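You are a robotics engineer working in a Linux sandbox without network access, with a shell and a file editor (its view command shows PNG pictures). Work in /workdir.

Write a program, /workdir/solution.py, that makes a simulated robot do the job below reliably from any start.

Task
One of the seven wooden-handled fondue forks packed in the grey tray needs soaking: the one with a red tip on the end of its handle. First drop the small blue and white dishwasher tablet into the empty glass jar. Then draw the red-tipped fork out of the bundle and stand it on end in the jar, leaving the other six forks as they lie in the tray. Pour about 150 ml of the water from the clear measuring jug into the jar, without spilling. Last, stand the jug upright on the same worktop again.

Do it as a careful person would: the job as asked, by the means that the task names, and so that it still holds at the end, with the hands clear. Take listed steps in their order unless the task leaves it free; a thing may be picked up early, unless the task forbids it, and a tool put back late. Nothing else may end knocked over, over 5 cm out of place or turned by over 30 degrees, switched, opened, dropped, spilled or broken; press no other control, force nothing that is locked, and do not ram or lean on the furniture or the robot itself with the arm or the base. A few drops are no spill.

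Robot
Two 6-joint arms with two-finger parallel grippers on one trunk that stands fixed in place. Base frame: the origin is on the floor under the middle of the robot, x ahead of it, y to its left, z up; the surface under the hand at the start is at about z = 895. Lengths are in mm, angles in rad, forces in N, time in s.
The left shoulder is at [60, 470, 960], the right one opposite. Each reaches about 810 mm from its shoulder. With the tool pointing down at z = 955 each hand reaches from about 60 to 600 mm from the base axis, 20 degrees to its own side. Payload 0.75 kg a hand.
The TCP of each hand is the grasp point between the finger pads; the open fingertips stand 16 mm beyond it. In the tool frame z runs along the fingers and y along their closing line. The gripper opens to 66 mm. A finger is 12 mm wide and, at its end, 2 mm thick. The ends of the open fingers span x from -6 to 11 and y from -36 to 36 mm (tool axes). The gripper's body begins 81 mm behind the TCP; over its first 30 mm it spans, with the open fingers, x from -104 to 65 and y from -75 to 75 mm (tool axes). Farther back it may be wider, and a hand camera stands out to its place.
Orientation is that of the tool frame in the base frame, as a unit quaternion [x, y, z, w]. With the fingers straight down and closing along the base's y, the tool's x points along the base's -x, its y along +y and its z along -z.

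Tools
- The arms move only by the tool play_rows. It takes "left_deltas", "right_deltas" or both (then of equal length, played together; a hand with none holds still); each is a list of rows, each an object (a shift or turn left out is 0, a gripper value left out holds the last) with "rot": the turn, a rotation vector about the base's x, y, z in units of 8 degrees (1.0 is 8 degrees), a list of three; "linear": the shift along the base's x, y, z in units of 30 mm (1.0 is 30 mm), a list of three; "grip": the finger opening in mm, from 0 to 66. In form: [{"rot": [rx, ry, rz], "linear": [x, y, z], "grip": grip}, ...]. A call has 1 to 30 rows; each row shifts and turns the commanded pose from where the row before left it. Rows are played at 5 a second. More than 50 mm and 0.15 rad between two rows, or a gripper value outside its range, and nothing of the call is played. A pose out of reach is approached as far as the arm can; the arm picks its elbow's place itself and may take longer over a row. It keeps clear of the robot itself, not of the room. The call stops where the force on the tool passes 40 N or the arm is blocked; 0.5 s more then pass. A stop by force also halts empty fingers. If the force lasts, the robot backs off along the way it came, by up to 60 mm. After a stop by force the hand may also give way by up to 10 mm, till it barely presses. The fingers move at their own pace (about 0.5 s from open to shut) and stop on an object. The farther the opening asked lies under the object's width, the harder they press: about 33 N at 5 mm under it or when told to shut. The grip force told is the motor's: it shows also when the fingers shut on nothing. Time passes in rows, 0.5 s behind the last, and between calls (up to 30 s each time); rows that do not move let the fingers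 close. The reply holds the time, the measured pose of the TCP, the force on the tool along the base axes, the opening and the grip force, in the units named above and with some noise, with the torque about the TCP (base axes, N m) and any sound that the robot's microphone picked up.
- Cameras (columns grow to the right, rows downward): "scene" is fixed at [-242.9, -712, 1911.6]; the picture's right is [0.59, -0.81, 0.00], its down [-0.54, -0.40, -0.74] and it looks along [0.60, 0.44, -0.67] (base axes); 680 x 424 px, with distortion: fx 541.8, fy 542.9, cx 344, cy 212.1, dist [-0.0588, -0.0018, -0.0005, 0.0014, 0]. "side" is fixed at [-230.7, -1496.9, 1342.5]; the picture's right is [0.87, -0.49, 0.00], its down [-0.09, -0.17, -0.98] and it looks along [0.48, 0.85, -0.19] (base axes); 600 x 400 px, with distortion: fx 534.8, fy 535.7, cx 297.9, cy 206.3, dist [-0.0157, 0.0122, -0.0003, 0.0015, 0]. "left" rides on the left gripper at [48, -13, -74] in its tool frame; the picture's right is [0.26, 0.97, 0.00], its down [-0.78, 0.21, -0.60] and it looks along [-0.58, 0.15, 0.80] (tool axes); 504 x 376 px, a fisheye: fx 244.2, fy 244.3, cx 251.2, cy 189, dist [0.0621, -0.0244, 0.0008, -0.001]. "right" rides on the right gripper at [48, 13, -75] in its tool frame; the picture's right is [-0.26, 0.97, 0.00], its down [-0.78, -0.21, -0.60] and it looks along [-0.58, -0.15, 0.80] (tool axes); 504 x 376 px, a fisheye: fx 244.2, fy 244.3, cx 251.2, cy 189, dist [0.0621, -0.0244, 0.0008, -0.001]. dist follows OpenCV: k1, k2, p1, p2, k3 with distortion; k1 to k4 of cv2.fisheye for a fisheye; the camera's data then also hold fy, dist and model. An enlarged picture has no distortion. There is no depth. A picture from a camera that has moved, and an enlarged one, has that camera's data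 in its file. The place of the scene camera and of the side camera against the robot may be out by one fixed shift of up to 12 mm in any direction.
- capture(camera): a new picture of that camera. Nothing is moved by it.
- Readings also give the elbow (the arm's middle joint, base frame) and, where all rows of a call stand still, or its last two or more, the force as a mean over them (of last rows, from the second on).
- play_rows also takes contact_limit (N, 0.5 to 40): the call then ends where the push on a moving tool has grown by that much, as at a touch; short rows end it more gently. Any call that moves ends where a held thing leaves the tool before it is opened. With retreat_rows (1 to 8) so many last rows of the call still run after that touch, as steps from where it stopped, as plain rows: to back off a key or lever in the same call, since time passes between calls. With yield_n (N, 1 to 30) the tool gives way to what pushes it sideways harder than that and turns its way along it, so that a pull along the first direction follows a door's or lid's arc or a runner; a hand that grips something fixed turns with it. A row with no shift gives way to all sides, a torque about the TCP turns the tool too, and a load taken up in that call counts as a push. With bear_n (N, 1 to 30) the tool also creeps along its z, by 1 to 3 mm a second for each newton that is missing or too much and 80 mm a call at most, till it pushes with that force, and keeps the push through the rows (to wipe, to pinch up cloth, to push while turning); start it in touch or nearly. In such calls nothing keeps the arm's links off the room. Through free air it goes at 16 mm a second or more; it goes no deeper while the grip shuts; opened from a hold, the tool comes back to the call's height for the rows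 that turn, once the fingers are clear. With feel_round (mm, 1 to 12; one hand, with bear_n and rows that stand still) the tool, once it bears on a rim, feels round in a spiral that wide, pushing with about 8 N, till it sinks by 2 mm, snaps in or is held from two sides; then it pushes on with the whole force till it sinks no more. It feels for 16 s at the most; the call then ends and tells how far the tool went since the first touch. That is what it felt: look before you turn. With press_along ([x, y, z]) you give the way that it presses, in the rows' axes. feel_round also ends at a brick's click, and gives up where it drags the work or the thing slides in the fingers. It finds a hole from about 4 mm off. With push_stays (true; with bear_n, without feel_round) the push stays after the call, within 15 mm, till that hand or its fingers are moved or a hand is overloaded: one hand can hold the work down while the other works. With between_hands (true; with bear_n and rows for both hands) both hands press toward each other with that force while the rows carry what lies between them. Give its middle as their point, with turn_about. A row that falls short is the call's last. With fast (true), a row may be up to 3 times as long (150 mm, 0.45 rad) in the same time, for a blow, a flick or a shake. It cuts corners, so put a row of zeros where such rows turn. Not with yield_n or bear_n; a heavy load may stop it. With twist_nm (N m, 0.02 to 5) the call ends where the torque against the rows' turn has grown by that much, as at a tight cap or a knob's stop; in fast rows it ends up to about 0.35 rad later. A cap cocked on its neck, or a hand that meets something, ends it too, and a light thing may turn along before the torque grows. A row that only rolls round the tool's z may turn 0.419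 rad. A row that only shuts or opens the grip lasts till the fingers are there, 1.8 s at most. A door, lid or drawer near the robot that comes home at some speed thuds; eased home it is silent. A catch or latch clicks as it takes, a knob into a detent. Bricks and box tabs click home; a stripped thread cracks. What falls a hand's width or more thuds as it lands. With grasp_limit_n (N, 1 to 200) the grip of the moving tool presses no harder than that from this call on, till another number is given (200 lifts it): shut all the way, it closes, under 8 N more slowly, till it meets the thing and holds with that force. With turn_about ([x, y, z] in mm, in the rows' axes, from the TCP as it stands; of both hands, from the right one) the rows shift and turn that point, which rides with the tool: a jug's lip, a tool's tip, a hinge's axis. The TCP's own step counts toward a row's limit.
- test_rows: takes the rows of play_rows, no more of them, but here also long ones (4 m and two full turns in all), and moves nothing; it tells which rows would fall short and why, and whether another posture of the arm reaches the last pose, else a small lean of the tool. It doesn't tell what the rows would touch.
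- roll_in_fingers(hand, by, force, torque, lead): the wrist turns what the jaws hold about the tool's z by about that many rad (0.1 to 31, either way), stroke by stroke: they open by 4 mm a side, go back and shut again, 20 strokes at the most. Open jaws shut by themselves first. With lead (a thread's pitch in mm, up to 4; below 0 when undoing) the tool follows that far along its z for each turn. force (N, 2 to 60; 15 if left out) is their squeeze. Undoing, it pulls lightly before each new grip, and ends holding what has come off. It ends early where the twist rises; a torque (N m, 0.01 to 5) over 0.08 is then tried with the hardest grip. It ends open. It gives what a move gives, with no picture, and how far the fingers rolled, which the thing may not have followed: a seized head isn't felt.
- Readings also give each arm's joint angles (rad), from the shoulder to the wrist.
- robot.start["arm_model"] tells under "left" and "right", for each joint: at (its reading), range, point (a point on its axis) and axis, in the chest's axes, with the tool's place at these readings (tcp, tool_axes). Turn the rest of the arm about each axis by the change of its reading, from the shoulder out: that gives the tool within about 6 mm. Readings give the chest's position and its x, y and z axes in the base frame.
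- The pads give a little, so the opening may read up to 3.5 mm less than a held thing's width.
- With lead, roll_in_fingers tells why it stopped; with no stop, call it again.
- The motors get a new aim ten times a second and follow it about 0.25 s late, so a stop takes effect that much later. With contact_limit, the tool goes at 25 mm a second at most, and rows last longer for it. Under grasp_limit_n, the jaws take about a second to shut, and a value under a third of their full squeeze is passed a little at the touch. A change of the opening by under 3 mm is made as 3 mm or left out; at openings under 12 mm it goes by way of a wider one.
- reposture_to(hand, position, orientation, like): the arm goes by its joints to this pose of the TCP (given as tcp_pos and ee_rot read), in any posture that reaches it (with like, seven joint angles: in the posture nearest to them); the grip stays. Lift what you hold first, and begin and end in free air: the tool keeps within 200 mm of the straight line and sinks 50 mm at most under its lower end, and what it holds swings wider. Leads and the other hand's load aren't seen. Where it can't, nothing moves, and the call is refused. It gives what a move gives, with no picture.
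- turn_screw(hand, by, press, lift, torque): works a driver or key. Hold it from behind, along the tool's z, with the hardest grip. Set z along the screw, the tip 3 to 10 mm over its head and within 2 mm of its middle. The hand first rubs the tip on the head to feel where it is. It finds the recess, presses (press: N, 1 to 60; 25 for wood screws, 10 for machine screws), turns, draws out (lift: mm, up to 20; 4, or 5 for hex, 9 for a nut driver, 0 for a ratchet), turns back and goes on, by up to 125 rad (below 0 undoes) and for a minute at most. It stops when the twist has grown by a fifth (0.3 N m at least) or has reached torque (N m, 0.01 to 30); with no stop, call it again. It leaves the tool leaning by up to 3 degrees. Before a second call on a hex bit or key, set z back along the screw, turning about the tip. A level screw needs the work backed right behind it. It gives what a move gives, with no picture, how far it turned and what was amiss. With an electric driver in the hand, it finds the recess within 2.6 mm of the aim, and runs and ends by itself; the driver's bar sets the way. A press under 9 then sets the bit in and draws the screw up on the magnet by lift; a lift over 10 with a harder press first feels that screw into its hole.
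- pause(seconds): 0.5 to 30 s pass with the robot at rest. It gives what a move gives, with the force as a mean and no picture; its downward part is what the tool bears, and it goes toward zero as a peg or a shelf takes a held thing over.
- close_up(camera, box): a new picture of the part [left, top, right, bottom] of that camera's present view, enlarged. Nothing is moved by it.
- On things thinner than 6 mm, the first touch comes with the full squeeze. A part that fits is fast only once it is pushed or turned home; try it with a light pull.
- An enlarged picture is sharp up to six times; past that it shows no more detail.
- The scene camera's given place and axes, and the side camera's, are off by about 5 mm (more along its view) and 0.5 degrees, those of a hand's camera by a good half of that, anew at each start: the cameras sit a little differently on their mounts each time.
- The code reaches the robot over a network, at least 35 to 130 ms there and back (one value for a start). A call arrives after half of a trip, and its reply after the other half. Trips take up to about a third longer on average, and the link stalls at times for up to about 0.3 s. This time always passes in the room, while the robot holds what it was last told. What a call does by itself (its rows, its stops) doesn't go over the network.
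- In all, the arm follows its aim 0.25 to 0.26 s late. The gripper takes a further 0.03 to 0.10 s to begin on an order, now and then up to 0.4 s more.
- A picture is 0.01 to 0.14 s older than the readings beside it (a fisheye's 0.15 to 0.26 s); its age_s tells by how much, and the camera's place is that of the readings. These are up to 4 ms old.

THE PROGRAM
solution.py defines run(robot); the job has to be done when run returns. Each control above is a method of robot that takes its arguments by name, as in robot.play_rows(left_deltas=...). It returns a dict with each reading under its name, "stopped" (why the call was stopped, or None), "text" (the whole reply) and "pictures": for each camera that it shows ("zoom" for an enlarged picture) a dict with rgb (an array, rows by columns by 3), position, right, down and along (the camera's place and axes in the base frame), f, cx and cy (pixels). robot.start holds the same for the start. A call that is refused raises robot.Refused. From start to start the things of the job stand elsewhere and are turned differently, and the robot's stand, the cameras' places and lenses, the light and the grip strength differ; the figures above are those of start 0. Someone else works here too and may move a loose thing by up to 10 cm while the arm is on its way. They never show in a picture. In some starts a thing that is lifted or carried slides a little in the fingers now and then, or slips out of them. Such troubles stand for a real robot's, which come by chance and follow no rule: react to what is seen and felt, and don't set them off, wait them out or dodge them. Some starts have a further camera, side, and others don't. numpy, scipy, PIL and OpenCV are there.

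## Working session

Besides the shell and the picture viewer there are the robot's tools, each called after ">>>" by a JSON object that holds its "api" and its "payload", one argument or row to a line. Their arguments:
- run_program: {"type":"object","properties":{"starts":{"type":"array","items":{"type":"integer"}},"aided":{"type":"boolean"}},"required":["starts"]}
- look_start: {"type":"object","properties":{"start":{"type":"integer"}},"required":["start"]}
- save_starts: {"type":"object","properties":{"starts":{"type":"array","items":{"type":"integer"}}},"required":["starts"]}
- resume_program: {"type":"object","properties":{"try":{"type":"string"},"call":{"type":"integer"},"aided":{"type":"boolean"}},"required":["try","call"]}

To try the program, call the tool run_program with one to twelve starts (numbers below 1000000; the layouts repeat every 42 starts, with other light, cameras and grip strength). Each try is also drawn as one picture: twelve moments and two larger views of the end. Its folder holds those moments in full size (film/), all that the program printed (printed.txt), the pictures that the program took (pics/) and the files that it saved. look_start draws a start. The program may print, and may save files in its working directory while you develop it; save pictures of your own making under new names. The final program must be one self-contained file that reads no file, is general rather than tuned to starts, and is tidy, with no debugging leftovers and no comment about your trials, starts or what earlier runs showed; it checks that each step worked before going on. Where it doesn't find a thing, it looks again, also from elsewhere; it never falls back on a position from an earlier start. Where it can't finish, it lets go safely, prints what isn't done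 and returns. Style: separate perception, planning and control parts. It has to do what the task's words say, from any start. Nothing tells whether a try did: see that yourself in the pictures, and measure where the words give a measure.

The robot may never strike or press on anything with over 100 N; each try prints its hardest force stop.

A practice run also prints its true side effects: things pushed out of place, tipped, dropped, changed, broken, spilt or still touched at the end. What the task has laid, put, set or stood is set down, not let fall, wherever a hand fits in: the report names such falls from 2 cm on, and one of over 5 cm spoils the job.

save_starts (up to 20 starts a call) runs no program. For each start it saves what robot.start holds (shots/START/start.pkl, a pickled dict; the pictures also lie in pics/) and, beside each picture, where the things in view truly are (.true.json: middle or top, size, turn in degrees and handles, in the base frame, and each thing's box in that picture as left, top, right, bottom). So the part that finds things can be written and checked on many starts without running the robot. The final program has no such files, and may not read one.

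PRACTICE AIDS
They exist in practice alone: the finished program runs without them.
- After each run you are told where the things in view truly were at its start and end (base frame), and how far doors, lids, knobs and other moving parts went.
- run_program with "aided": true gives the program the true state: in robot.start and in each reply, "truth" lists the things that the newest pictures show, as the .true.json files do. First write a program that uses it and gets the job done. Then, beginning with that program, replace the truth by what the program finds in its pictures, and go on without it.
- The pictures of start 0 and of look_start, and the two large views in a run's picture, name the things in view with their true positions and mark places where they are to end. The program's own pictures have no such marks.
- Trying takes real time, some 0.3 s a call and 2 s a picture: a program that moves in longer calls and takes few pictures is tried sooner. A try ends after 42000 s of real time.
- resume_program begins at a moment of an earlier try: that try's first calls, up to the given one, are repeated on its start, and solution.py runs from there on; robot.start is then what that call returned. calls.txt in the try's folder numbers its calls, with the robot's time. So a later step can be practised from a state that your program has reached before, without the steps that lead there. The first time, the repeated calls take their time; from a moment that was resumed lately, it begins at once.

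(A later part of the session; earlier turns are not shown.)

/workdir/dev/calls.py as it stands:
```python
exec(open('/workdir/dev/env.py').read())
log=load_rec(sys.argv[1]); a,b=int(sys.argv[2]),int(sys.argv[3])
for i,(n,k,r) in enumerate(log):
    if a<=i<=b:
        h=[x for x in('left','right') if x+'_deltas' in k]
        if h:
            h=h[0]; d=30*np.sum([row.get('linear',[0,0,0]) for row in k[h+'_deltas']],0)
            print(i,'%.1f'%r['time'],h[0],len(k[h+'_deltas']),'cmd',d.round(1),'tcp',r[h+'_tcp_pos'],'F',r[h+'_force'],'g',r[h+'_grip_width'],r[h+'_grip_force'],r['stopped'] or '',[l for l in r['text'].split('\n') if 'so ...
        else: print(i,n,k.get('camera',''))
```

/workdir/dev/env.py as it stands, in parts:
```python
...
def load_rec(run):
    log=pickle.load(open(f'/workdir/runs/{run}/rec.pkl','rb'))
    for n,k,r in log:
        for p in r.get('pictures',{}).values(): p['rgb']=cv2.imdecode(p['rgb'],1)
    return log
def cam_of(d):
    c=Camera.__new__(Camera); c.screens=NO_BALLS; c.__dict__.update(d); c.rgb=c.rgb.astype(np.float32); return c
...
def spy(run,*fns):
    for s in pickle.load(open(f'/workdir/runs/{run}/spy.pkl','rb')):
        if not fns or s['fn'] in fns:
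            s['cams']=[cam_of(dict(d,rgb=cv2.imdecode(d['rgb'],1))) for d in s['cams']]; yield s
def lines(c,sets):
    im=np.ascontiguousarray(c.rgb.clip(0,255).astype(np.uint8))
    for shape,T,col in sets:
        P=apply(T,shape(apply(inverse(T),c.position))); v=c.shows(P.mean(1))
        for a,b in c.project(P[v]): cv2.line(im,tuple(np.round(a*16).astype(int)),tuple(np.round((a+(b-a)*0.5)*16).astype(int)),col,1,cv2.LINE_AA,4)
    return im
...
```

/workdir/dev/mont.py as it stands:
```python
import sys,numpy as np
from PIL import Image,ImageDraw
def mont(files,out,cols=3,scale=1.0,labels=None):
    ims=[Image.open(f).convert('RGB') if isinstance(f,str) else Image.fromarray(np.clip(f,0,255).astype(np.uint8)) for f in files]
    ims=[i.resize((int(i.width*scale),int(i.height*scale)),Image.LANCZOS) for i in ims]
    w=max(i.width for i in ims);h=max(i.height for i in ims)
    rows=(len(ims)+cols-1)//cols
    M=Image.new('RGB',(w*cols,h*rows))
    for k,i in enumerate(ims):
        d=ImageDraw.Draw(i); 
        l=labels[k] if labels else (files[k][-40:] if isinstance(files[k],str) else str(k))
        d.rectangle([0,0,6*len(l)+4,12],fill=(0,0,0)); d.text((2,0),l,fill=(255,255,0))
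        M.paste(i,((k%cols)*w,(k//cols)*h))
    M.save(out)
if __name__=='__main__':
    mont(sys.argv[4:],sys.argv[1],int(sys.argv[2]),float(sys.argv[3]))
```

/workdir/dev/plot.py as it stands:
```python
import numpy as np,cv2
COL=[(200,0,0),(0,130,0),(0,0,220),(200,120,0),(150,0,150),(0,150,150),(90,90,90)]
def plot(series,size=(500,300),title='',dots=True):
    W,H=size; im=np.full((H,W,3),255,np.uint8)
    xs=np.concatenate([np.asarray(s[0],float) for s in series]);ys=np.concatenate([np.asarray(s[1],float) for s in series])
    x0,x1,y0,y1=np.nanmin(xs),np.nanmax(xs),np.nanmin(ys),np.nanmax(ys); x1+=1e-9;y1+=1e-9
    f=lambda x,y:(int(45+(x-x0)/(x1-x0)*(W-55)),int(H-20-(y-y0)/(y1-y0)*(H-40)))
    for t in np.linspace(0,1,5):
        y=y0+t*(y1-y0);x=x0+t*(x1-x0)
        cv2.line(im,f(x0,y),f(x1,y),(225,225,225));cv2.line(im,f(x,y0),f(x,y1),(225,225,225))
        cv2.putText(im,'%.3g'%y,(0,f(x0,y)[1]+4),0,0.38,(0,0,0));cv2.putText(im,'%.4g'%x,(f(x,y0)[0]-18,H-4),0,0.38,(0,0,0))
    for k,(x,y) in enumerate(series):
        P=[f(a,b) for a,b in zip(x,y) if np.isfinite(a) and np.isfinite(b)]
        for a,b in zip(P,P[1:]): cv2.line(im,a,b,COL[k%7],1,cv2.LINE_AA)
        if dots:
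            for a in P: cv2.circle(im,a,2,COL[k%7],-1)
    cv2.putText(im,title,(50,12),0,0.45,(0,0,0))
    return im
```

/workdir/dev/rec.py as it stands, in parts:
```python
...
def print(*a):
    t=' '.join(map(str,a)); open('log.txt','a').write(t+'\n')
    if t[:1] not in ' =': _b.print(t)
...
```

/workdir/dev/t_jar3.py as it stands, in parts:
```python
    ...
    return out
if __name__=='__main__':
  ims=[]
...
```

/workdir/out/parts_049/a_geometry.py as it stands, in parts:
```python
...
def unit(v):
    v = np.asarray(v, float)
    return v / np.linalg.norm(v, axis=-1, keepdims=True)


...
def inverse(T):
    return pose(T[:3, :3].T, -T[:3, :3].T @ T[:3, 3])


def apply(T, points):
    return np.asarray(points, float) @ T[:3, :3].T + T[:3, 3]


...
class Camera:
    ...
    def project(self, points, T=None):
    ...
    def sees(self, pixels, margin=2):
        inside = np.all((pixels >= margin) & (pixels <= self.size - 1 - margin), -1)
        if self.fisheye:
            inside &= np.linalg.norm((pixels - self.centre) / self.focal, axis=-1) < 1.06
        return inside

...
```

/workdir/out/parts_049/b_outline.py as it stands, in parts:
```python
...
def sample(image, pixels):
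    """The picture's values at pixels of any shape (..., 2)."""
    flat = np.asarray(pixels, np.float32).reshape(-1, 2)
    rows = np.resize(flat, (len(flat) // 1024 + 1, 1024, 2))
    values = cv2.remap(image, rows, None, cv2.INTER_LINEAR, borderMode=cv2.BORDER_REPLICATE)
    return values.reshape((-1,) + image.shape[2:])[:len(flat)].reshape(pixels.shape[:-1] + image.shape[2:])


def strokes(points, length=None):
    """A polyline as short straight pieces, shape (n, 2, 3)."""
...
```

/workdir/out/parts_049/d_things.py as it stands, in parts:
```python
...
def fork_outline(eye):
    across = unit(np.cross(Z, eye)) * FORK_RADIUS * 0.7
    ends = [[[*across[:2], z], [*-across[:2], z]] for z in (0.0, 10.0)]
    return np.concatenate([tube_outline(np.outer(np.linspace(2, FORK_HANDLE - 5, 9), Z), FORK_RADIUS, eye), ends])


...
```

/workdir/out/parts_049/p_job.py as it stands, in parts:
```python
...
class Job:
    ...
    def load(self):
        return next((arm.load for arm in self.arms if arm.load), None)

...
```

```bash
cd /workdir; grep -vE "tablet|wood|standing votes" runs/049_start1093/log.txt | cut -c1-200; echo; grep -vE "tablet|wood|standing votes|levels" runs/049_start1194/log.txt | cut -c1-200
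```

```text
      levels [52.0, 52.1, 50.3, 50.9, 50.3, 51.0, 51.7]
   found [[397.0, 10.0], [371.0, -114.0], [501.0, 22.0], [627.0, -237.0]] -118 in jar False False water 236
      opening [25.2, 25.2, 25.2]
      refind 1.14 [-0.3, -0.4]
      refind 1.15 [0.2, -0.2]
      levels [52.1, 52.0, 50.8, 51.2, 50.6, 50.5, 50.6]
   found [None, [371.0, -114.0], [501.0, 22.0], [627.0, -237.0]] -118 in jar True False water 236
== stand_fork [102]
   fork shut right 85 [0.3 1.1 0.9] 1.3
      opening [9.1, 9.1, 9.1]
   held [[-2.3, -4.9, 0.9], [-0.1, 17.7, -0.2]]
      refind 1.17 [0.2, -0.5]
   down [-0.   0.5 -1.4] prongs [ 11.2 -20.5   7.5]
      levels [52.0, 52.0, 50.7, 51.0, 51.2, 50.6, 50.8]
   found [None, [369.0, 116.0], [499.0, 23.0], [627.0, -237.0]] -118 in jar True False water 236
== stand_fork [188]
   fork shut left 85 [0.4 2.4 1.1] 1.2
      opening [9.1, 9.1, 9.1]
   held [[0.1, -0.4, 1.0], [0.0, 2.8, 0.9]]
      refind 1.18 [-0.6, 0.8]
   down [-1.4 -0.9  0.1] prongs [ -2.1 -32.7  10. ]
      levels [52.0, 52.1, 51.0, 51.1, 50.5, 50.4, 50.6]
   found [None, [618.0, -54.0], [498.0, 13.0], [627.0, -237.0]] -118 in jar True True water 236
== fill_jar [283]
   restage right [-25. -39. 128.] [ 477. -447.] 160
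      refind 1.28 [0.0, 0.9]
      refind 1.18 [0.1, 1.1]
      opening [7.9, 6.0, 5.8]
      held 1.28 163 [-17  11   2   5   5   8] tilt 8.1
      held 1.21 1 [-2  4 -1  2  0  1] tilt 1.4
   put down [ 477. -447.] 3.3
Given up: the jar or the jug is nowhere to be seen. Not done: pouring the water.

   found [[295.0, 135.0], [406.0, -4.0], [511.0, 153.0], [665.0, -158.0]] -4 in jar False False water 217
      opening [25.2, 25.2, 25.2]
      refind 1.06 [-0.2, 2.2]
      refind 1.09 [1.7, 4.2]
   found [None, [406.0, -4.0], [511.0, 153.0], [665.0, -158.0]] -4 in jar True False water 217
== stand_fork [98]
While standing the fork in the jar: the fingers do not get between the forks.
   at [118]
   found [None, [405.0, -3.0], [511.0, 153.0], [665.0, -158.0]] -4 in jar True False water 217
== stand_fork [157]
   fork shut left 55 [ 0.7 -0.1  1.2] 1.1
      opening [8.8, 8.8, 8.8]
   held [[0.5, 2.7, -6.1], [-6.3, 4.2, -6.2]]
      refind 1.0 [-0.7, -0.1]
         others [(1.0, [-0.7, -0.1]), (0.62, [-136.9, 25.1])]
   down [-0.7  0.1  6.1] prongs [ 2.3 29.3 14.8]
   found [None, [612.0, -8.0], [511.0, 153.0], [665.0, -158.0]] -4 in jar True True water 217
== fill_jar [248]
   restage right [-86.   8.  79.] [395.  82.] -40
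      refind 1.37 [-1.3, 0.6]
      refind 1.39 [-1.0, 0.3]
      opening [8.1, 7.9, 7.9]
      held 1.29 1 [-1 -2  0  0  1 -1] tilt 6.4
      held 1.35 1 [ 0  0 -1  0  0  0] tilt 0.5
   put down [395.  82.] 0.3
   found [None, [612.0, -8.0], [511.0, 153.0], [398.0, 80.0]] -41 in jar True True water 217
== fill_jar [325]
   pour left [-86.   8.  78.] 285 5.8
      refind 1.43 [-1.0, 1.7]
      refind 1.21 [-1.0, 2.1]
      opening [8.1, 8.0, 8.0]
      held 1.26 1 [-4 -3 -1 -1  2 -1] tilt 7.0
      refind 1.18 [0.9, 0.3]
      held 1.19 1 [ 3  5  2  0 -1  0] tilt 1.8
      held 1.16 1 [-1 -2 -1  0  0  1] tilt 29.6
      held 1.09 1 [ 0 -1  0  0 -1  2] tilt 49.9
      refind 0.89 [22.0, 1.4]
         others [(0.89, [22.0, 1.5]), (0.68, [19.4, 97.2])]
      held 1.21 1 [ 0  0 -2 -1  1 -3] tilt 1.4
While pouring the water: the jar has been moved.
   at [385]
      held 1.32 1 [-2 -3  1 -1  1  1] tilt 3.2
   put down [398.  80.] 0.3
   found [None, [612.0, -8.0], [511.0, 153.0], [398.0, 78.0]] -43 in jar True True water 217
== fill_jar [439]
   pour left [-86.   8.  79.] 285 5.5
      refind 1.36 [-0.7, 2.0]
      refind 1.38 [-0.7, 1.7]
      opening [8.0, 7.9, 7.9]
      held 1.3 1 [-3 -3  0 -1  1 -2] tilt 6.9
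      refind 1.15 [0.7, 0.2]
      held 1.15 1 [ 3  5  2  0 -1  1] tilt 2.2
      held 1.18 1 [-2 -1 -1  1  1  0] tilt 30.9
      held 1.03 1 [-1 -2  1  0 -1 -3] tilt 49.1
      refind 0.91 [21.7, 1.2]
         others [(0.91, [21.8, 1.2]), (0.74, [146.3, 49.9])]
      held 1.16 1 [ 1  1 -2 -1  1  3] tilt 0.9
While pouring the water: the jar has been moved.
   at [498]
      held 1.36 1 [-2 -2  0  0  1  0] tilt 1.6
   put down [398.  78.] 0.3
   found [None, [612.0, -8.0], [511.0, 153.0], [398.0, 76.0]] -44 in jar True True water 216
== fill_jar [553]
   pour left [-87.   8.  78.] 285 5.2
      refind 1.44 [-0.8, 1.8]
      refind 1.2 [-1.1, 2.2]
      opening [8.2, 8.0, 8.0]
      held 1.2 1 [-4 -3 -1  0  2 -1] tilt 7.2
      refind 1.16 [0.2, -0.1]
      held 1.23 1 [ 3  6  0  1 -1 -1] tilt 1.9
      held 1.13 1 [ 1 -3  0  0  0  2] tilt 29.6
      held 1.06 1 [ 0 -2 -1 -1 -1  1] tilt 49.8
      refind 0.97 [17.0, 4.2]
         others [(0.97, [17.0, 4.1]), (0.85, [32.1, 4.7])]
      held 1.13 1 [-2  3 -1  1  1 -2] tilt 2.7
While pouring the water: the jar has been moved.
   at [612]
      held 1.26 1 [-2 -4  1  0  1  0] tilt 1.5
   put down [398.  76.] 0.5
   found [None, [612.0, -8.0], [511.0, 153.0], [397.0, 73.0]] -43 in jar True True water 215
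== fill_jar [666]
   pour left [-86.   7.  76.] 270 4.9
      refind 1.43 [-0.8, 1.5]
      refind 1.28 [-1.1, 1.7]
      opening [8.3, 8.2, 8.2]
      held 1.2 1 [-4 -3 -1 -1  2 -1] tilt 6.8
      refind 1.23 [0.6, -0.4]
      held 1.1 1 [ 0  3 -1 -1  1  1] tilt 1.4
      held 1.08 1 [ 1 -4  0 -1 -1 -1] tilt 28.5
      held 1.05 1 [ 0  0  0  1  0 -2] tilt 50.5
      refind 0.91 [19.4, -2.0]
         others [(0.91, [19.4, -2.0]), (0.75, [63.2, 97.4])]
      held 1.11 1 [-1  0 -3 -1  1  2] tilt 1.7
While pouring the water: the jar has been moved.
   at [727]
      held 1.2 1 [-1  0  0  1  1 -1] tilt 1.2
   put down [397.  73.] 0.2
   found [None, [612.0, -8.0], [511.0, 153.0], [396.0, 70.0]] -45 in jar True True water 215
== fill_jar [781]
   pour left [-87.   8.  79.] 285 4.5
      refind 1.35 [-1.9, 2.2]
      refind 1.16 [-1.3, 2.5]
      opening [8.0, 7.9, 7.9]
      held 1.3 1 [-3 -4  0 -1  1 -1] tilt 6.2
      refind 1.2 [0.2, -0.0]
      held 1.08 1 [ 3  7  3  1 -1 14] tilt 2.6
      held 1.08 1 [-1 -3 -2 -1  0 -4] tilt 29.5
      held 1.02 1 [ 0 -2  0 -1 -1  0] tilt 49.7
      refind 0.94 [17.0, 4.2]
         others [(0.94, [34.4, 13.6]), (0.94, [17.0, 4.3])]
      held 1.11 1 [-1  2 -1  0  1 -1] tilt 2.6
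While pouring the water: the jar has been moved.
   at [839]
      held 1.29 1 [-2 -4  0  0  1 -8] tilt 2.1
   put down [396.  70.] 0.8
   found [None, [612.0, -8.0], [511.0, 153.0], [395.0, 65.0]] -54 in jar True True water 214
== fill_jar [894]
   pour left [-88.   8.  78.] 270 4.3
      refind 1.34 [-1.1, 2.3]
      refind 1.37 [-1.4, 0.6]
      opening [11.5, 11.4, 11.4]
      held 0.99 1 [-5 12  6  0 -1  9] tilt 4.6
      refind 1.21 [0.2, -0.2]
      held 0.99 1 [-1  3 -6 -1  3  2] tilt 3.0
      held 1.02 1 [ 4  1 -3  1 -2  4] tilt 28.4
      held 0.95 1 [ 0  3 -2  0 -1 -1] tilt 49.0
      refind 0.94 [16.2, 4.4]
         others [(0.94, [16.2, 4.4]), (0.77, [127.2, 75.0])]
      held 1.16 1 [-2 -3  0  0  2  2] tilt 3.6
While pouring the water: the jar has been moved.
   at [955]
      held 1.11 1 [-2 -1  1  1  1 -5] tilt 2.6
   put down [395.  65.] 0.8
   found [None, [612.0, -8.0], [511.0, 153.0], [396.0, 63.0]] -56 in jar True True water 214
== fill_jar [1009]
   pour left [-88.   8.  79.] 270 4.0
      refind 1.4 [-1.3, 2.1]
      refind 1.37 [-1.5, 0.9]
      opening [8.4, 8.1, 8.1]
      held 1.29 1 [-2  3  2 -1  0  2] tilt 4.6
      refind 1.2 [0.0, 0.2]
      held 1.11 1 [-1  7  0  1  1  2] tilt 2.3
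      held 1.14 1 [ 2 -4  0 -1 -1 -3] tilt 28.6
      held 1.1 1 [-1  0  0  0  0  0] tilt 50.4
      refind 1.04 [0.5, 0.8]
         others [(1.04, [0.5, 0.8]), (0.86, [67.7, 37.6])]
      held 0.99 1 [ 0  1  0 -1 -1  4] tilt 58.0
   water 214 ready 58.8 [1069]
   read tilt 80.5 of 80.7 lip [ 0.6 10.2 18.8]
      bands [[0.036, 34.25]]
   in the jar 159
      held 1.08 1 [-1  2 -1  2  1  1] tilt 3.6
      held 1.34 1 [ 0 -6  2 -2 -1 -4] tilt 2.2
   put down [396.  63.] 0.8
   found [None, [612.0, -8.0], [511.0, 153.0], [395.0, 58.0]] -68 in jar False True water 56
```

View /workdir/runs/049_start1093/film.png

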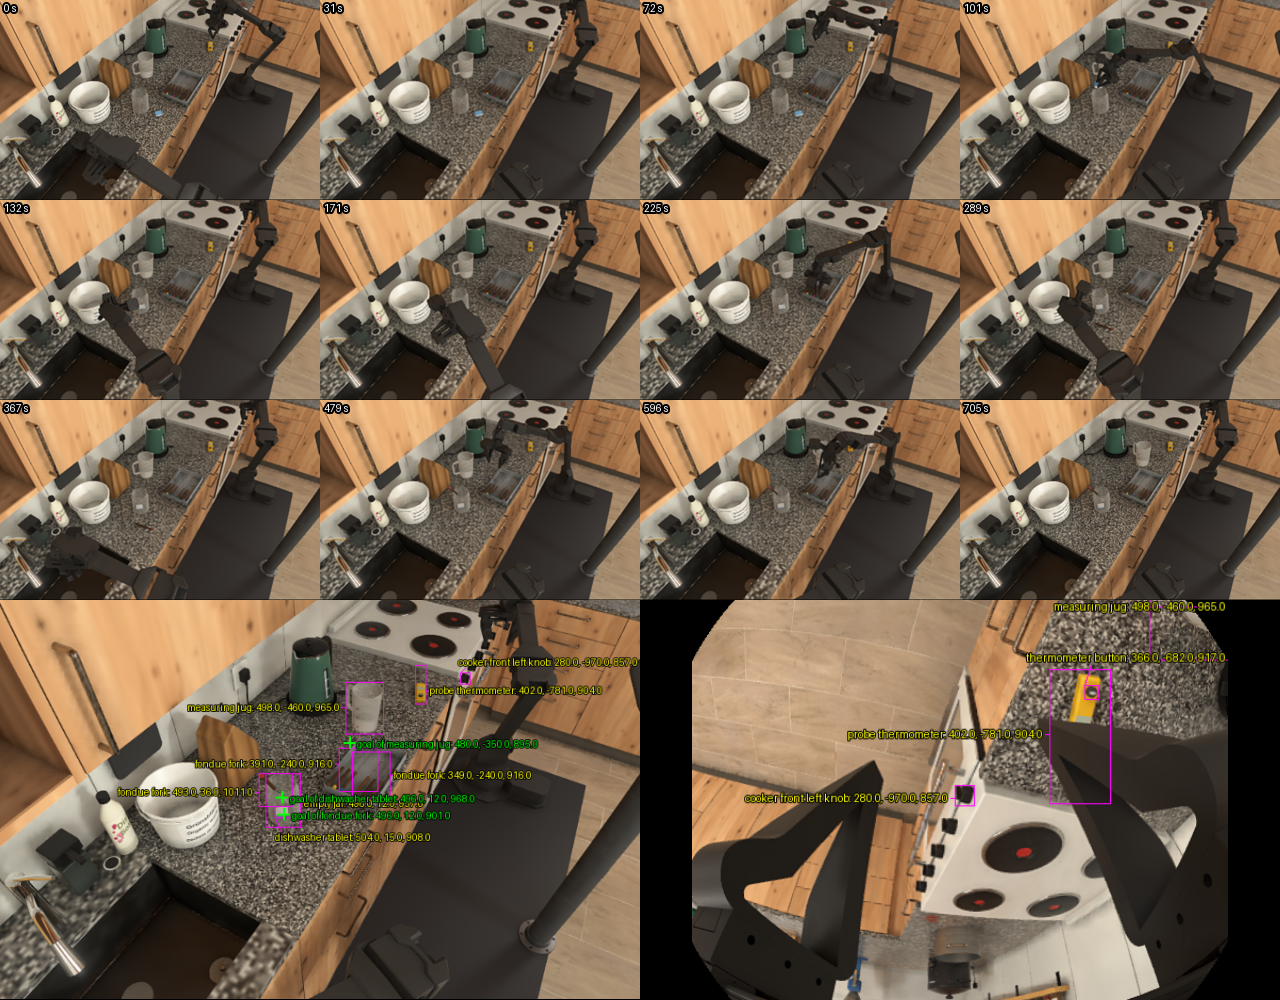

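```bash
cd /workdir; export OMP_NUM_THREADS=1; python3 dev/calls.py 049_start1093 118 156 | cut -c1-200; cat > /tmp/t.py <<'E'
exec(open('/workdir/dev/env.py').read())
import PIL.Image
log=load_rec('049_start1093'); ims=[]
for i,(n,k,r) in enumerate(log):
    if 125<=i<=156:
        for c,p in r.get('pictures',{}).items(): ims.append((i,c,p['rgb']))
print([(i,c) for i,c,_ in ims])
m=PIL.Image.new('RGB',(450*4,450*2))
for k,(i,c,im) in enumerate(ims[:8]):
    im=PIL.Image.fromarray(im); im.thumbnail((450,450)); m.paste(im,(450*(k%4),450*(k//4)))
m.save('/tmp/m.png')
E
python3 /tmp/t.py
```

```text
118 230.1 r 2 cmd [-1.3  1.6 -5. ] tcp [368.2, -154.9, 933.8] F [1.8, -0.8, 6.0] g 15.8 0.1  
119 231.1 r 2 cmd [ 0.5 -0.3 -1.6] tcp [368.3, -154.7, 933.0] F [-3.7, -6.2, 4.8] g 15.6 0.1  
120 pause 
121 capture right
122 close_up right
123 233.5 r 2 cmd [0 0 0] tcp [368.7, -154.8, 932.4] F [6.9, 6.5, 14.1] g 9.1 23.0  
124 235.7 r 8 cmd [ 0.7  2.3 43.5] tcp [367.7, -154.2, 953.2] F [0.9, 1.3, -8.3] g 9.1 23.6  
125 238.3 r 10 cmd [-0.8 -3.9 64.8] tcp [367.9, -155.4, 1019.1] F [5.2, 6.3, -3.8] g 9.1 23.1  
126 242.8 r 19 cmd [74.2  1.4 82.9] tcp [445.5, -150.0, 1100.6] F [9.3, 12.3, 1.8] g 9.1 23.0  
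127 247.1 r 19 cmd [ 26.1 136.5 117.3] tcp [469.7, -18.6, 1234.0] F [-4.2, -7.2, 0.4] g 9.1 23.0  
128 253.4 l 28 cmd [ 288.2 -494.3  -85.6] tcp [454.6, 196.0, 1089.8] F [-8.8, 4.7, -2.1] g 66.0 0.0  
129 pause 
130 capture right
131 close_up right
132 pause 
133 capture left
134 close_up left
135 pause 
136 capture left
137 close_up left
138 close_up scene
139 259.6 r 6 cmd [ -2.4 -10.5  15.2] tcp [469.7, -18.1, 1233.3] F [10.5, 15.6, 3.5] g 9.1 22.9  
140 262.0 r 9 cmd [  4.8   7.6 -62.3] tcp [470.0, -19.8, 1194.2] F [1.3, 2.2, 6.7] g 9.1 22.7  
141 265.0 r 12 cmd [  4.1  45.  -41.3] tcp [476.4, 22.0, 1143.9] F [-9.5, -17.9, -2.8] g 9.1 22.8  
142 265.9 r 2 cmd [ 0.1 -1.3  4.4] tcp [476.4, 22.3, 1146.0] F [-7.6, -17.4, -2.5] g 9.1 23.4  
143 269.5 r 15 cmd [ -6.6  38.2 -51.6] tcp [469.0, 59.1, 1097.0] F [-8.2, -18.8, 0.6] g 9.1 22.8  
144 270.5 r 2 cmd [ 0.4  2.  -6.8] tcp [469.3, 60.8, 1090.7] F [-6.5, -15.3, 1.8] g 9.1 23.5  
145 271.5 r 2 cmd [  0.3  -2.4 -10. ] tcp [468.9, 60.9, 1084.4] F [1.6, 2.2, 5.7] g 9.1 23.1  
146 272.5 r 2 cmd [ 0.9 -1.1 -2.4] tcp [469.7, 60.5, 1081.1] F [-0.4, -1.3, 5.8] g 9.1 23.7  
147 273.6 r 2 cmd [0 0 0] tcp [470.0, 59.5, 1078.2] F [-3.1, -9.5, 2.5] g 16.1 0.1  
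148 274.8 r 2 cmd [0 0 0] tcp [470.2, 59.5, 1077.0] F [1.0, 1.7, 3.0] g 43.9 0.0  
149 277.4 r 10 cmd [-45.2 -17.6  24.8] tcp [429.2, 47.3, 1078.3] F [7.9, 20.3, -3.2] g 43.9 0.0  
150 283.2 r 25 cmd [ 159.2 -442.7  146. ] tcp [594.7, -393.9, 1235.7] F [18.8, 10.0, 3.6] g 43.9 0.1  
151 288.8 r 25 cmd [-413.9 -294.6  -74.9] tcp [173.3, -701.1, 1177.2] F [6.3, -10.7, 8.6] g 43.9 0.0  
152 290.0 r 2 cmd [0 0 0] tcp [172.8, -700.6, 1177.4] F [5.4, -9.8, 9.5] g 66.0 0.1  
153 pause 
154 capture left
155 297.6 l 28 cmd [-290.8  493.1   84.6] tcp [166.0, 690.8, 1174.4] F [6.5, 8.9, 6.0] g 66.0 0.1  
156 close_up scene
[(130, 'right'), (131, 'zoom'), (133, 'left'), (134, 'zoom'), (136, 'left'), (137, 'zoom'), (138, 'zoom'), (154, 'left'), (156, 'zoom')]
```

View /tmp/m.png

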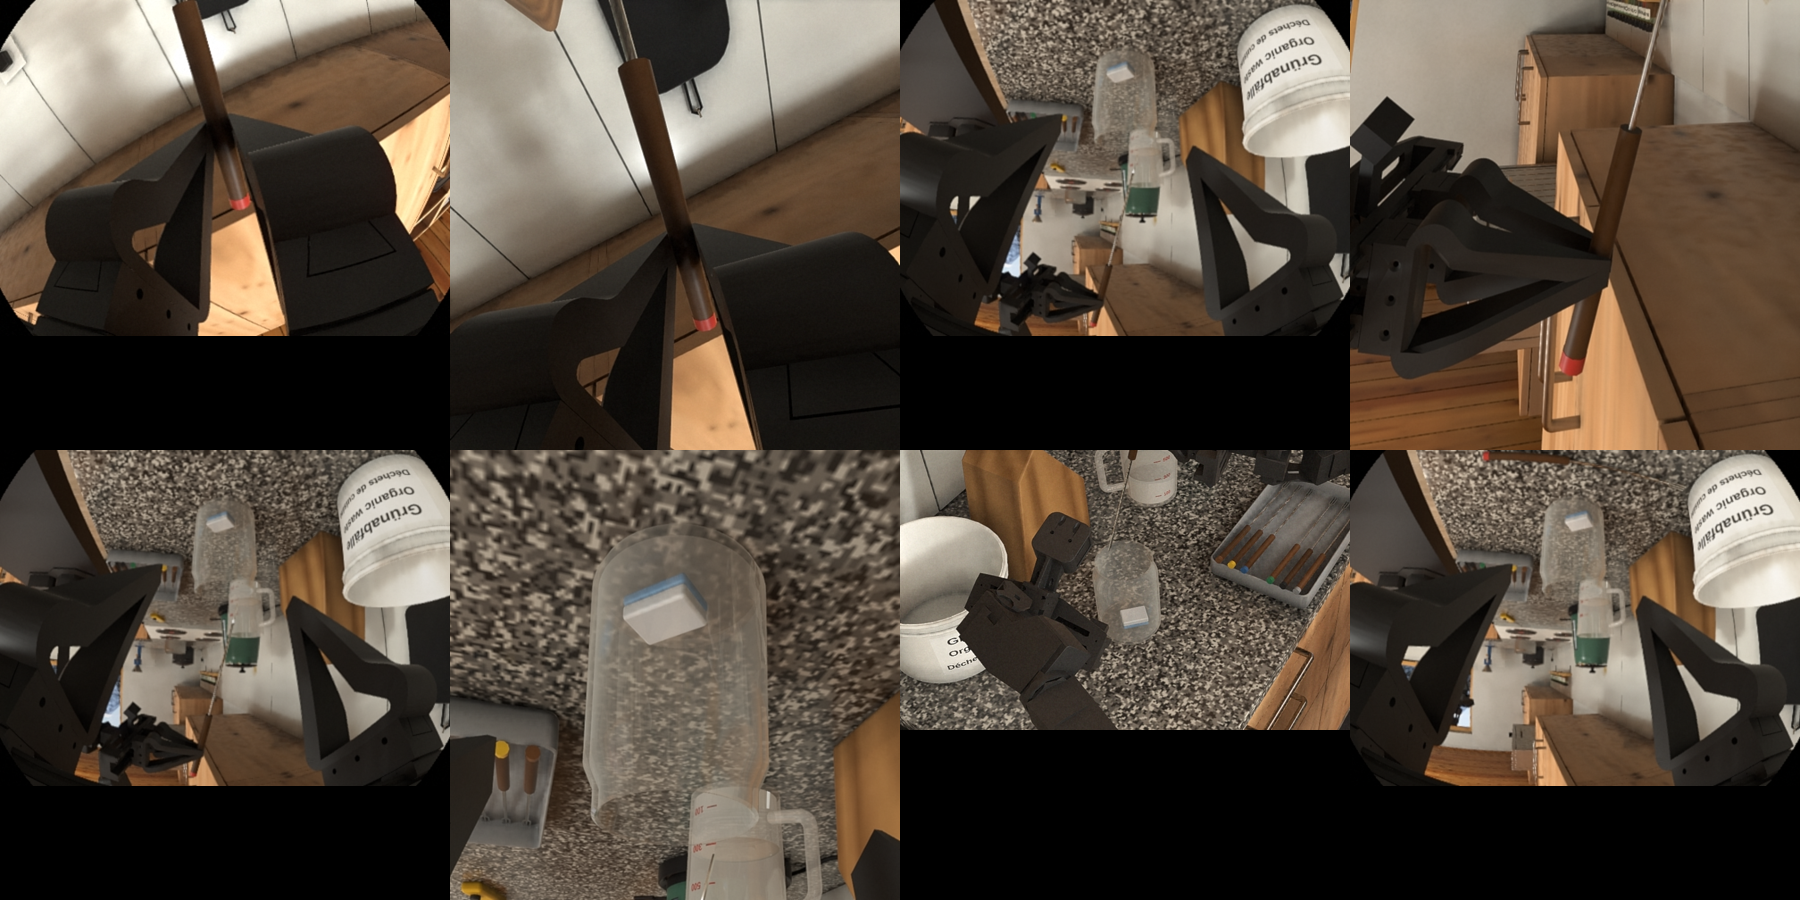

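```bash
cd /workdir; export OMP_NUM_THREADS=1; cat > /tmp/t.py <<'E'
exec(open('/workdir/dev/env.py').read())
import PIL.Image
S=list(spy('049_start1093','held_fork','refind_vessel'))
h=[s for s in S if s['fn']=='held_fork'][0]; j=[s for s in S if s['fn']=='refind_vessel' and s['i']>h['i']][0]
full=lambda eye:np.concatenate([fork_outline(eye),strokes(np.outer(np.linspace(100,246,12),Z))])
ims=[]
for c in h['cams'][1:2]+h['cams'][2:]+j['cams'][1:]:
    ims.append(lines(c,[(full,h['args'][0],(255,0,0)),(full,h['res'],(0,255,0)),(jar_outline,j['res'],(0,255,255))]))
print(apply(h['res'],246*Z)-j['res'][:3,3],apply(h['args'][0],246*Z)-j['res'][:3,3],h['res'][:3,2])
m=PIL.Image.new('RGB',(640*3,640*2))
for k,im in enumerate(ims):
    im=PIL.Image.fromarray(im); s=640/max(im.size); m.paste(im.resize((int(im.width*s),int(im.height*s))),(640*(k%3),640*(k//3)))
m.save('/tmp/m.png')
E
python3 /tmp/t.py
```

```text
[-14.71  -5.07 144.44] [  2.27  -1.13 147.46] [ 0.06  0.13 -0.99]
```

View /tmp/m.png

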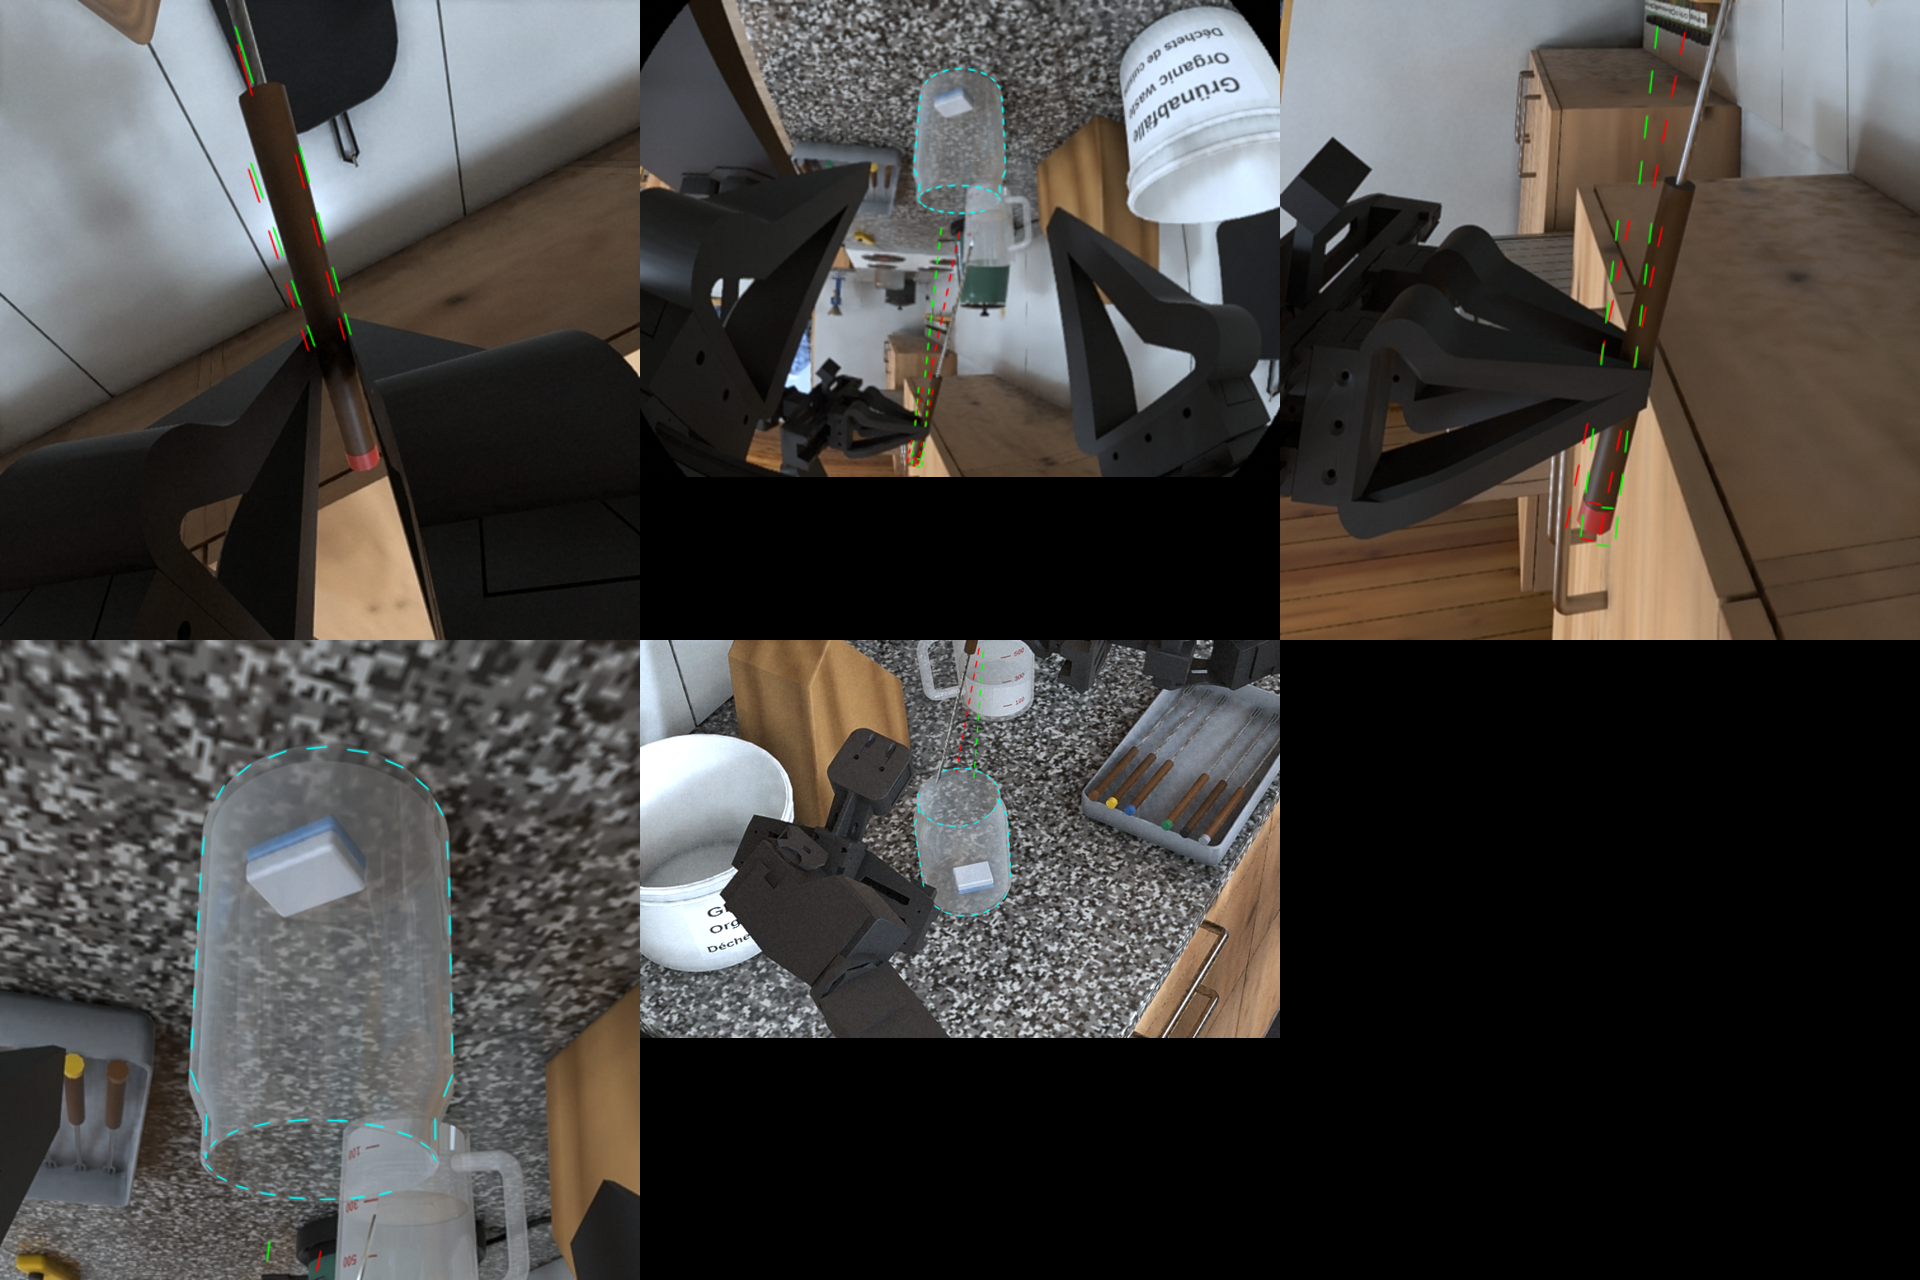

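```bash
cd /workdir; export OMP_NUM_THREADS=1; cat > /tmp/g.py <<'E'
exec(open('/workdir/dev/env.py').read())
out=[]
for d in sorted(glob.glob('runs/03[2-9]*')+glob.glob('runs/04[0-279]*')):
    run=d.split('/')[-1]
    if not os.path.exists(d+'/spy.pkl'): continue
    S=pickle.load(open(d+'/spy.pkl','rb'))
    for k,s in enumerate(S):
        if s['fn']=='held_fork' and s['res'] is not None and k+1<len(S) and S[k+1]['fn']=='refind_vessel':
            out.append(dict(run=run,i=s['i'],exp=s['args'][0],res=s['res'],cams=s['cams'],more=S[k+1]['cams'][1:],jar=S[k+1]['res']))
pickle.dump(out,open('out/held_forks.pkl','wb')); print(len(out))
for o in out: print(o['run'],o['i'],(apply(inverse(o['exp'])@o['res'],[[0,0,45],[0,0,246]])-[[0,0,45],[0,0,246]]).round(0).tolist(),len(o['cams']),len(o['more']))
E
python3 /tmp/g.py
```

```text
49
032_start1055 134 [[1.0, -2.0, 0.0], [2.0, 0.0, -0.0]] 4 2
034_start1104 267 [[1.0, -2.0, -2.0], [3.0, 6.0, -2.0]] 4 2
034_start1107 241 [[1.0, -4.0, -5.0], [-1.0, -16.0, -5.0]] 4 2
034_start1110 323 [[2.0, -1.0, -3.0], [-4.0, 1.0, -3.0]] 4 2
035_start1052 139 [[-0.0, -1.0, -1.0], [3.0, 1.0, -1.0]] 4 2
035_start1054 177 [[-0.0, -0.0, -1.0], [1.0, 1.0, -1.0]] 4 2
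035_start1056 135 [[1.0, -3.0, -0.0], [1.0, -0.0, -0.0]] 4 2
035_start1059 210 [[-1.0, -4.0, -2.0], [-0.0, -3.0, -2.0]] 4 2
035_start1063 141 [[-3.0, 1.0, -3.0], [-2.0, -5.0, -3.0]] 4 2
035_start1068 360 [[-1.0, -2.0, 4.0], [-2.0, 2.0, 4.0]] 4 2
036_start1056 135 [[1.0, -3.0, -0.0], [1.0, -0.0, -0.0]] 4 2
037_start1056 135 [[1.0, -3.0, -0.0], [1.0, -0.0, -0.0]] 4 2
038_start1056 135 [[1.0, -3.0, -0.0], [1.0, -0.0, -0.0]] 4 2
039_start1064 133 [[1.0, -2.0, 1.0], [3.0, -1.0, 1.0]] 4 2
039_start1066 131 [[2.0, -2.0, -3.0], [-6.0, -5.0, -4.0]] 4 2
039_start1067 130 [[-1.0, -2.0, -4.0], [-2.0, -2.0, -4.0]] 4 2
039_start1069 155 [[-2.0, -1.0, -4.0], [-1.0, 1.0, -4.0]] 4 2
039_start1070 136 [[-1.0, -1.0, 2.0], [-1.0, 2.0, 2.0]] 4 2
039_start1152 165 [[-2.0, -2.0, 0.0], [-4.0, 2.0, 0.0]] 4 2
040_start1071 136 [[-0.0, -1.0, 0.0], [-2.0, 0.0, -0.0]] 4 2
040_start1072 134 [[-0.0, -1.0, 1.0], [1.0, -2.0, 1.0]] 4 2
040_start1073 141 [[0.0, -0.0, 2.0], [1.0, -1.0, 2.0]] 4 2
040_start1074 135 [[-3.0, 1.0, -2.0], [-6.0, 1.0, -2.0]] 4 2
040_start1153 137 [[-1.0, -1.0, -0.0], [-2.0, 7.0, -0.0]] 4 2
041_start1076 130 [[1.0, -2.0, 2.0], [-0.0, 1.0, 2.0]] 4 2
041_start1077 134 [[-1.0, 0.0, -4.0], [-3.0, -2.0, -4.0]] 4 2
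041_start1078 134 [[0.0, 1.0, 3.0], [1.0, 5.0, 3.0]] 4 2
041_start1079 130 [[-2.0, -2.0, 0.0], [-2.0, 0.0, 0.0]] 4 2
041_start1080 131 [[1.0, -2.0, -2.0], [3.0, -2.0, -2.0]] 4 2
041_start1081 131 [[-2.0, 1.0, -0.0], [-4.0, 2.0, -0.0]] 4 2
042_start1082 177 [[-3.0, -2.0, -1.0], [-3.0, -4.0, -1.0]] 4 2
042_start1083 183 [[-1.0, -1.0, -0.0], [-2.0, -14.0, -1.0]] 4 2
042_start1084 135 [[-1.0, -0.0, -4.0], [3.0, 0.0, -4.0]] 4 2
042_start1085 162 [[-1.0, -5.0, -2.0], [-2.0, -7.0, -2.0]] 4 2
042_start1159 130 [[-0.0, -1.0, 4.0], [-1.0, 3.0, 4.0]] 4 2
042_start1163 133 [[-2.0, 0.0, -1.0], [-1.0, -0.0, -1.0]] 4 2
047_start1086 138 [[-0.0, 0.0, 2.0], [-1.0, -8.0, 2.0]] 4 2
047_start1087 131 [[1.0, 1.0, 4.0], [1.0, 3.0, 4.0]] 4 2
047_start1088 138 [[-0.0, -1.0, 1.0], [-1.0, -10.0, 1.0]] 4 2
047_start1089 138 [[0.0, -2.0, 2.0], [-1.0, 6.0, 2.0]] 4 2
047_start1090 134 [[-1.0, 0.0, 0.0], [-0.0, 4.0, 0.0]] 4 2
047_start1166 142 [[-2.0, -6.0, -1.0], [-7.0, -13.0, -1.0]] 4 2
049_start1091 143 [[-0.0, -2.0, 1.0], [-4.0, -8.0, 1.0]] 4 2
049_start1093 135 [[-2.0, -1.0, 1.0], [-0.0, 18.0, -0.0]] 4 2
049_start1093 227 [[0.0, 0.0, 1.0], [0.0, 3.0, 1.0]] 4 2
049_start1111 162 [[-0.0, -1.0, -1.0], [-3.0, 1.0, -1.0]] 4 2
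049_start1174 176 [[1.0, -2.0, -3.0], [-6.0, -16.0, -4.0]] 4 2
049_start1194 193 [[-1.0, 3.0, -6.0], [-6.0, 4.0, -6.0]] 4 2
049_start1201 127 [[-1.0, -2.0, -6.0], [2.0, -4.0, -6.0]] 4 2
```

```bash
cd /workdir; export OMP_NUM_THREADS=1; cat > dev/t_hf.py <<'E'
exec(open('/workdir/dev/env.py').read())
import PIL.Image,time
unpack=lambda cs:[cam_of(dict(d,rgb=cv2.imdecode(d['rgb'],1))) for d in cs]
D=pickle.load(open('out/held_forks.pkl','rb'))
def strip(c,T):
    eye=apply(inverse(T),c.position); a=unit(np.cross(Z,eye)); u,v=np.meshgrid(np.arange(-24,24.1,0.6),np.arange(-8,256,0.8))
    P=apply(T,u[...,None]*a+v[...,None]*Z); px=c.project(P); im=sample(c.rgb,px)*c.sees(px,1)[...,None]
    im=(255*(im.clip(0,255)/255)**0.75); im[::12,40]=[0,255,0]; im[1::12,40]=[0,255,0]; return im
def sheet(items,path='/tmp/m.png',W=24):
    ims=[]
    for name,cams,Ts in items:
        for T in Ts:
            for c in cams: ims.append(np.ascontiguousarray(strip(c,T).astype(np.uint8)))
        cv2.putText(ims[-len(cams)*len(Ts)],name,(1,325),0,0.4,(255,255,0),1); ims[-1][:,-2:]=255
    ims+=[np.zeros_like(ims[0])]*(-len(ims)%W)
    PIL.Image.fromarray(np.vstack([np.hstack(ims[i:i+W]) for i in range(0,len(ims),W)])).save(path)
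if __name__=='__main__':
    seen=set(); items=[]
    for o in D:
        if o['run'][:3] in('036','037','038'): continue
        c=unpack(o['cams']); items.append((o['run'][-4:],[c[1],c[3]],[o['res']]))
    sheet(items)
E
python3 dev/t_hf.py
```

```text
(no output)
```

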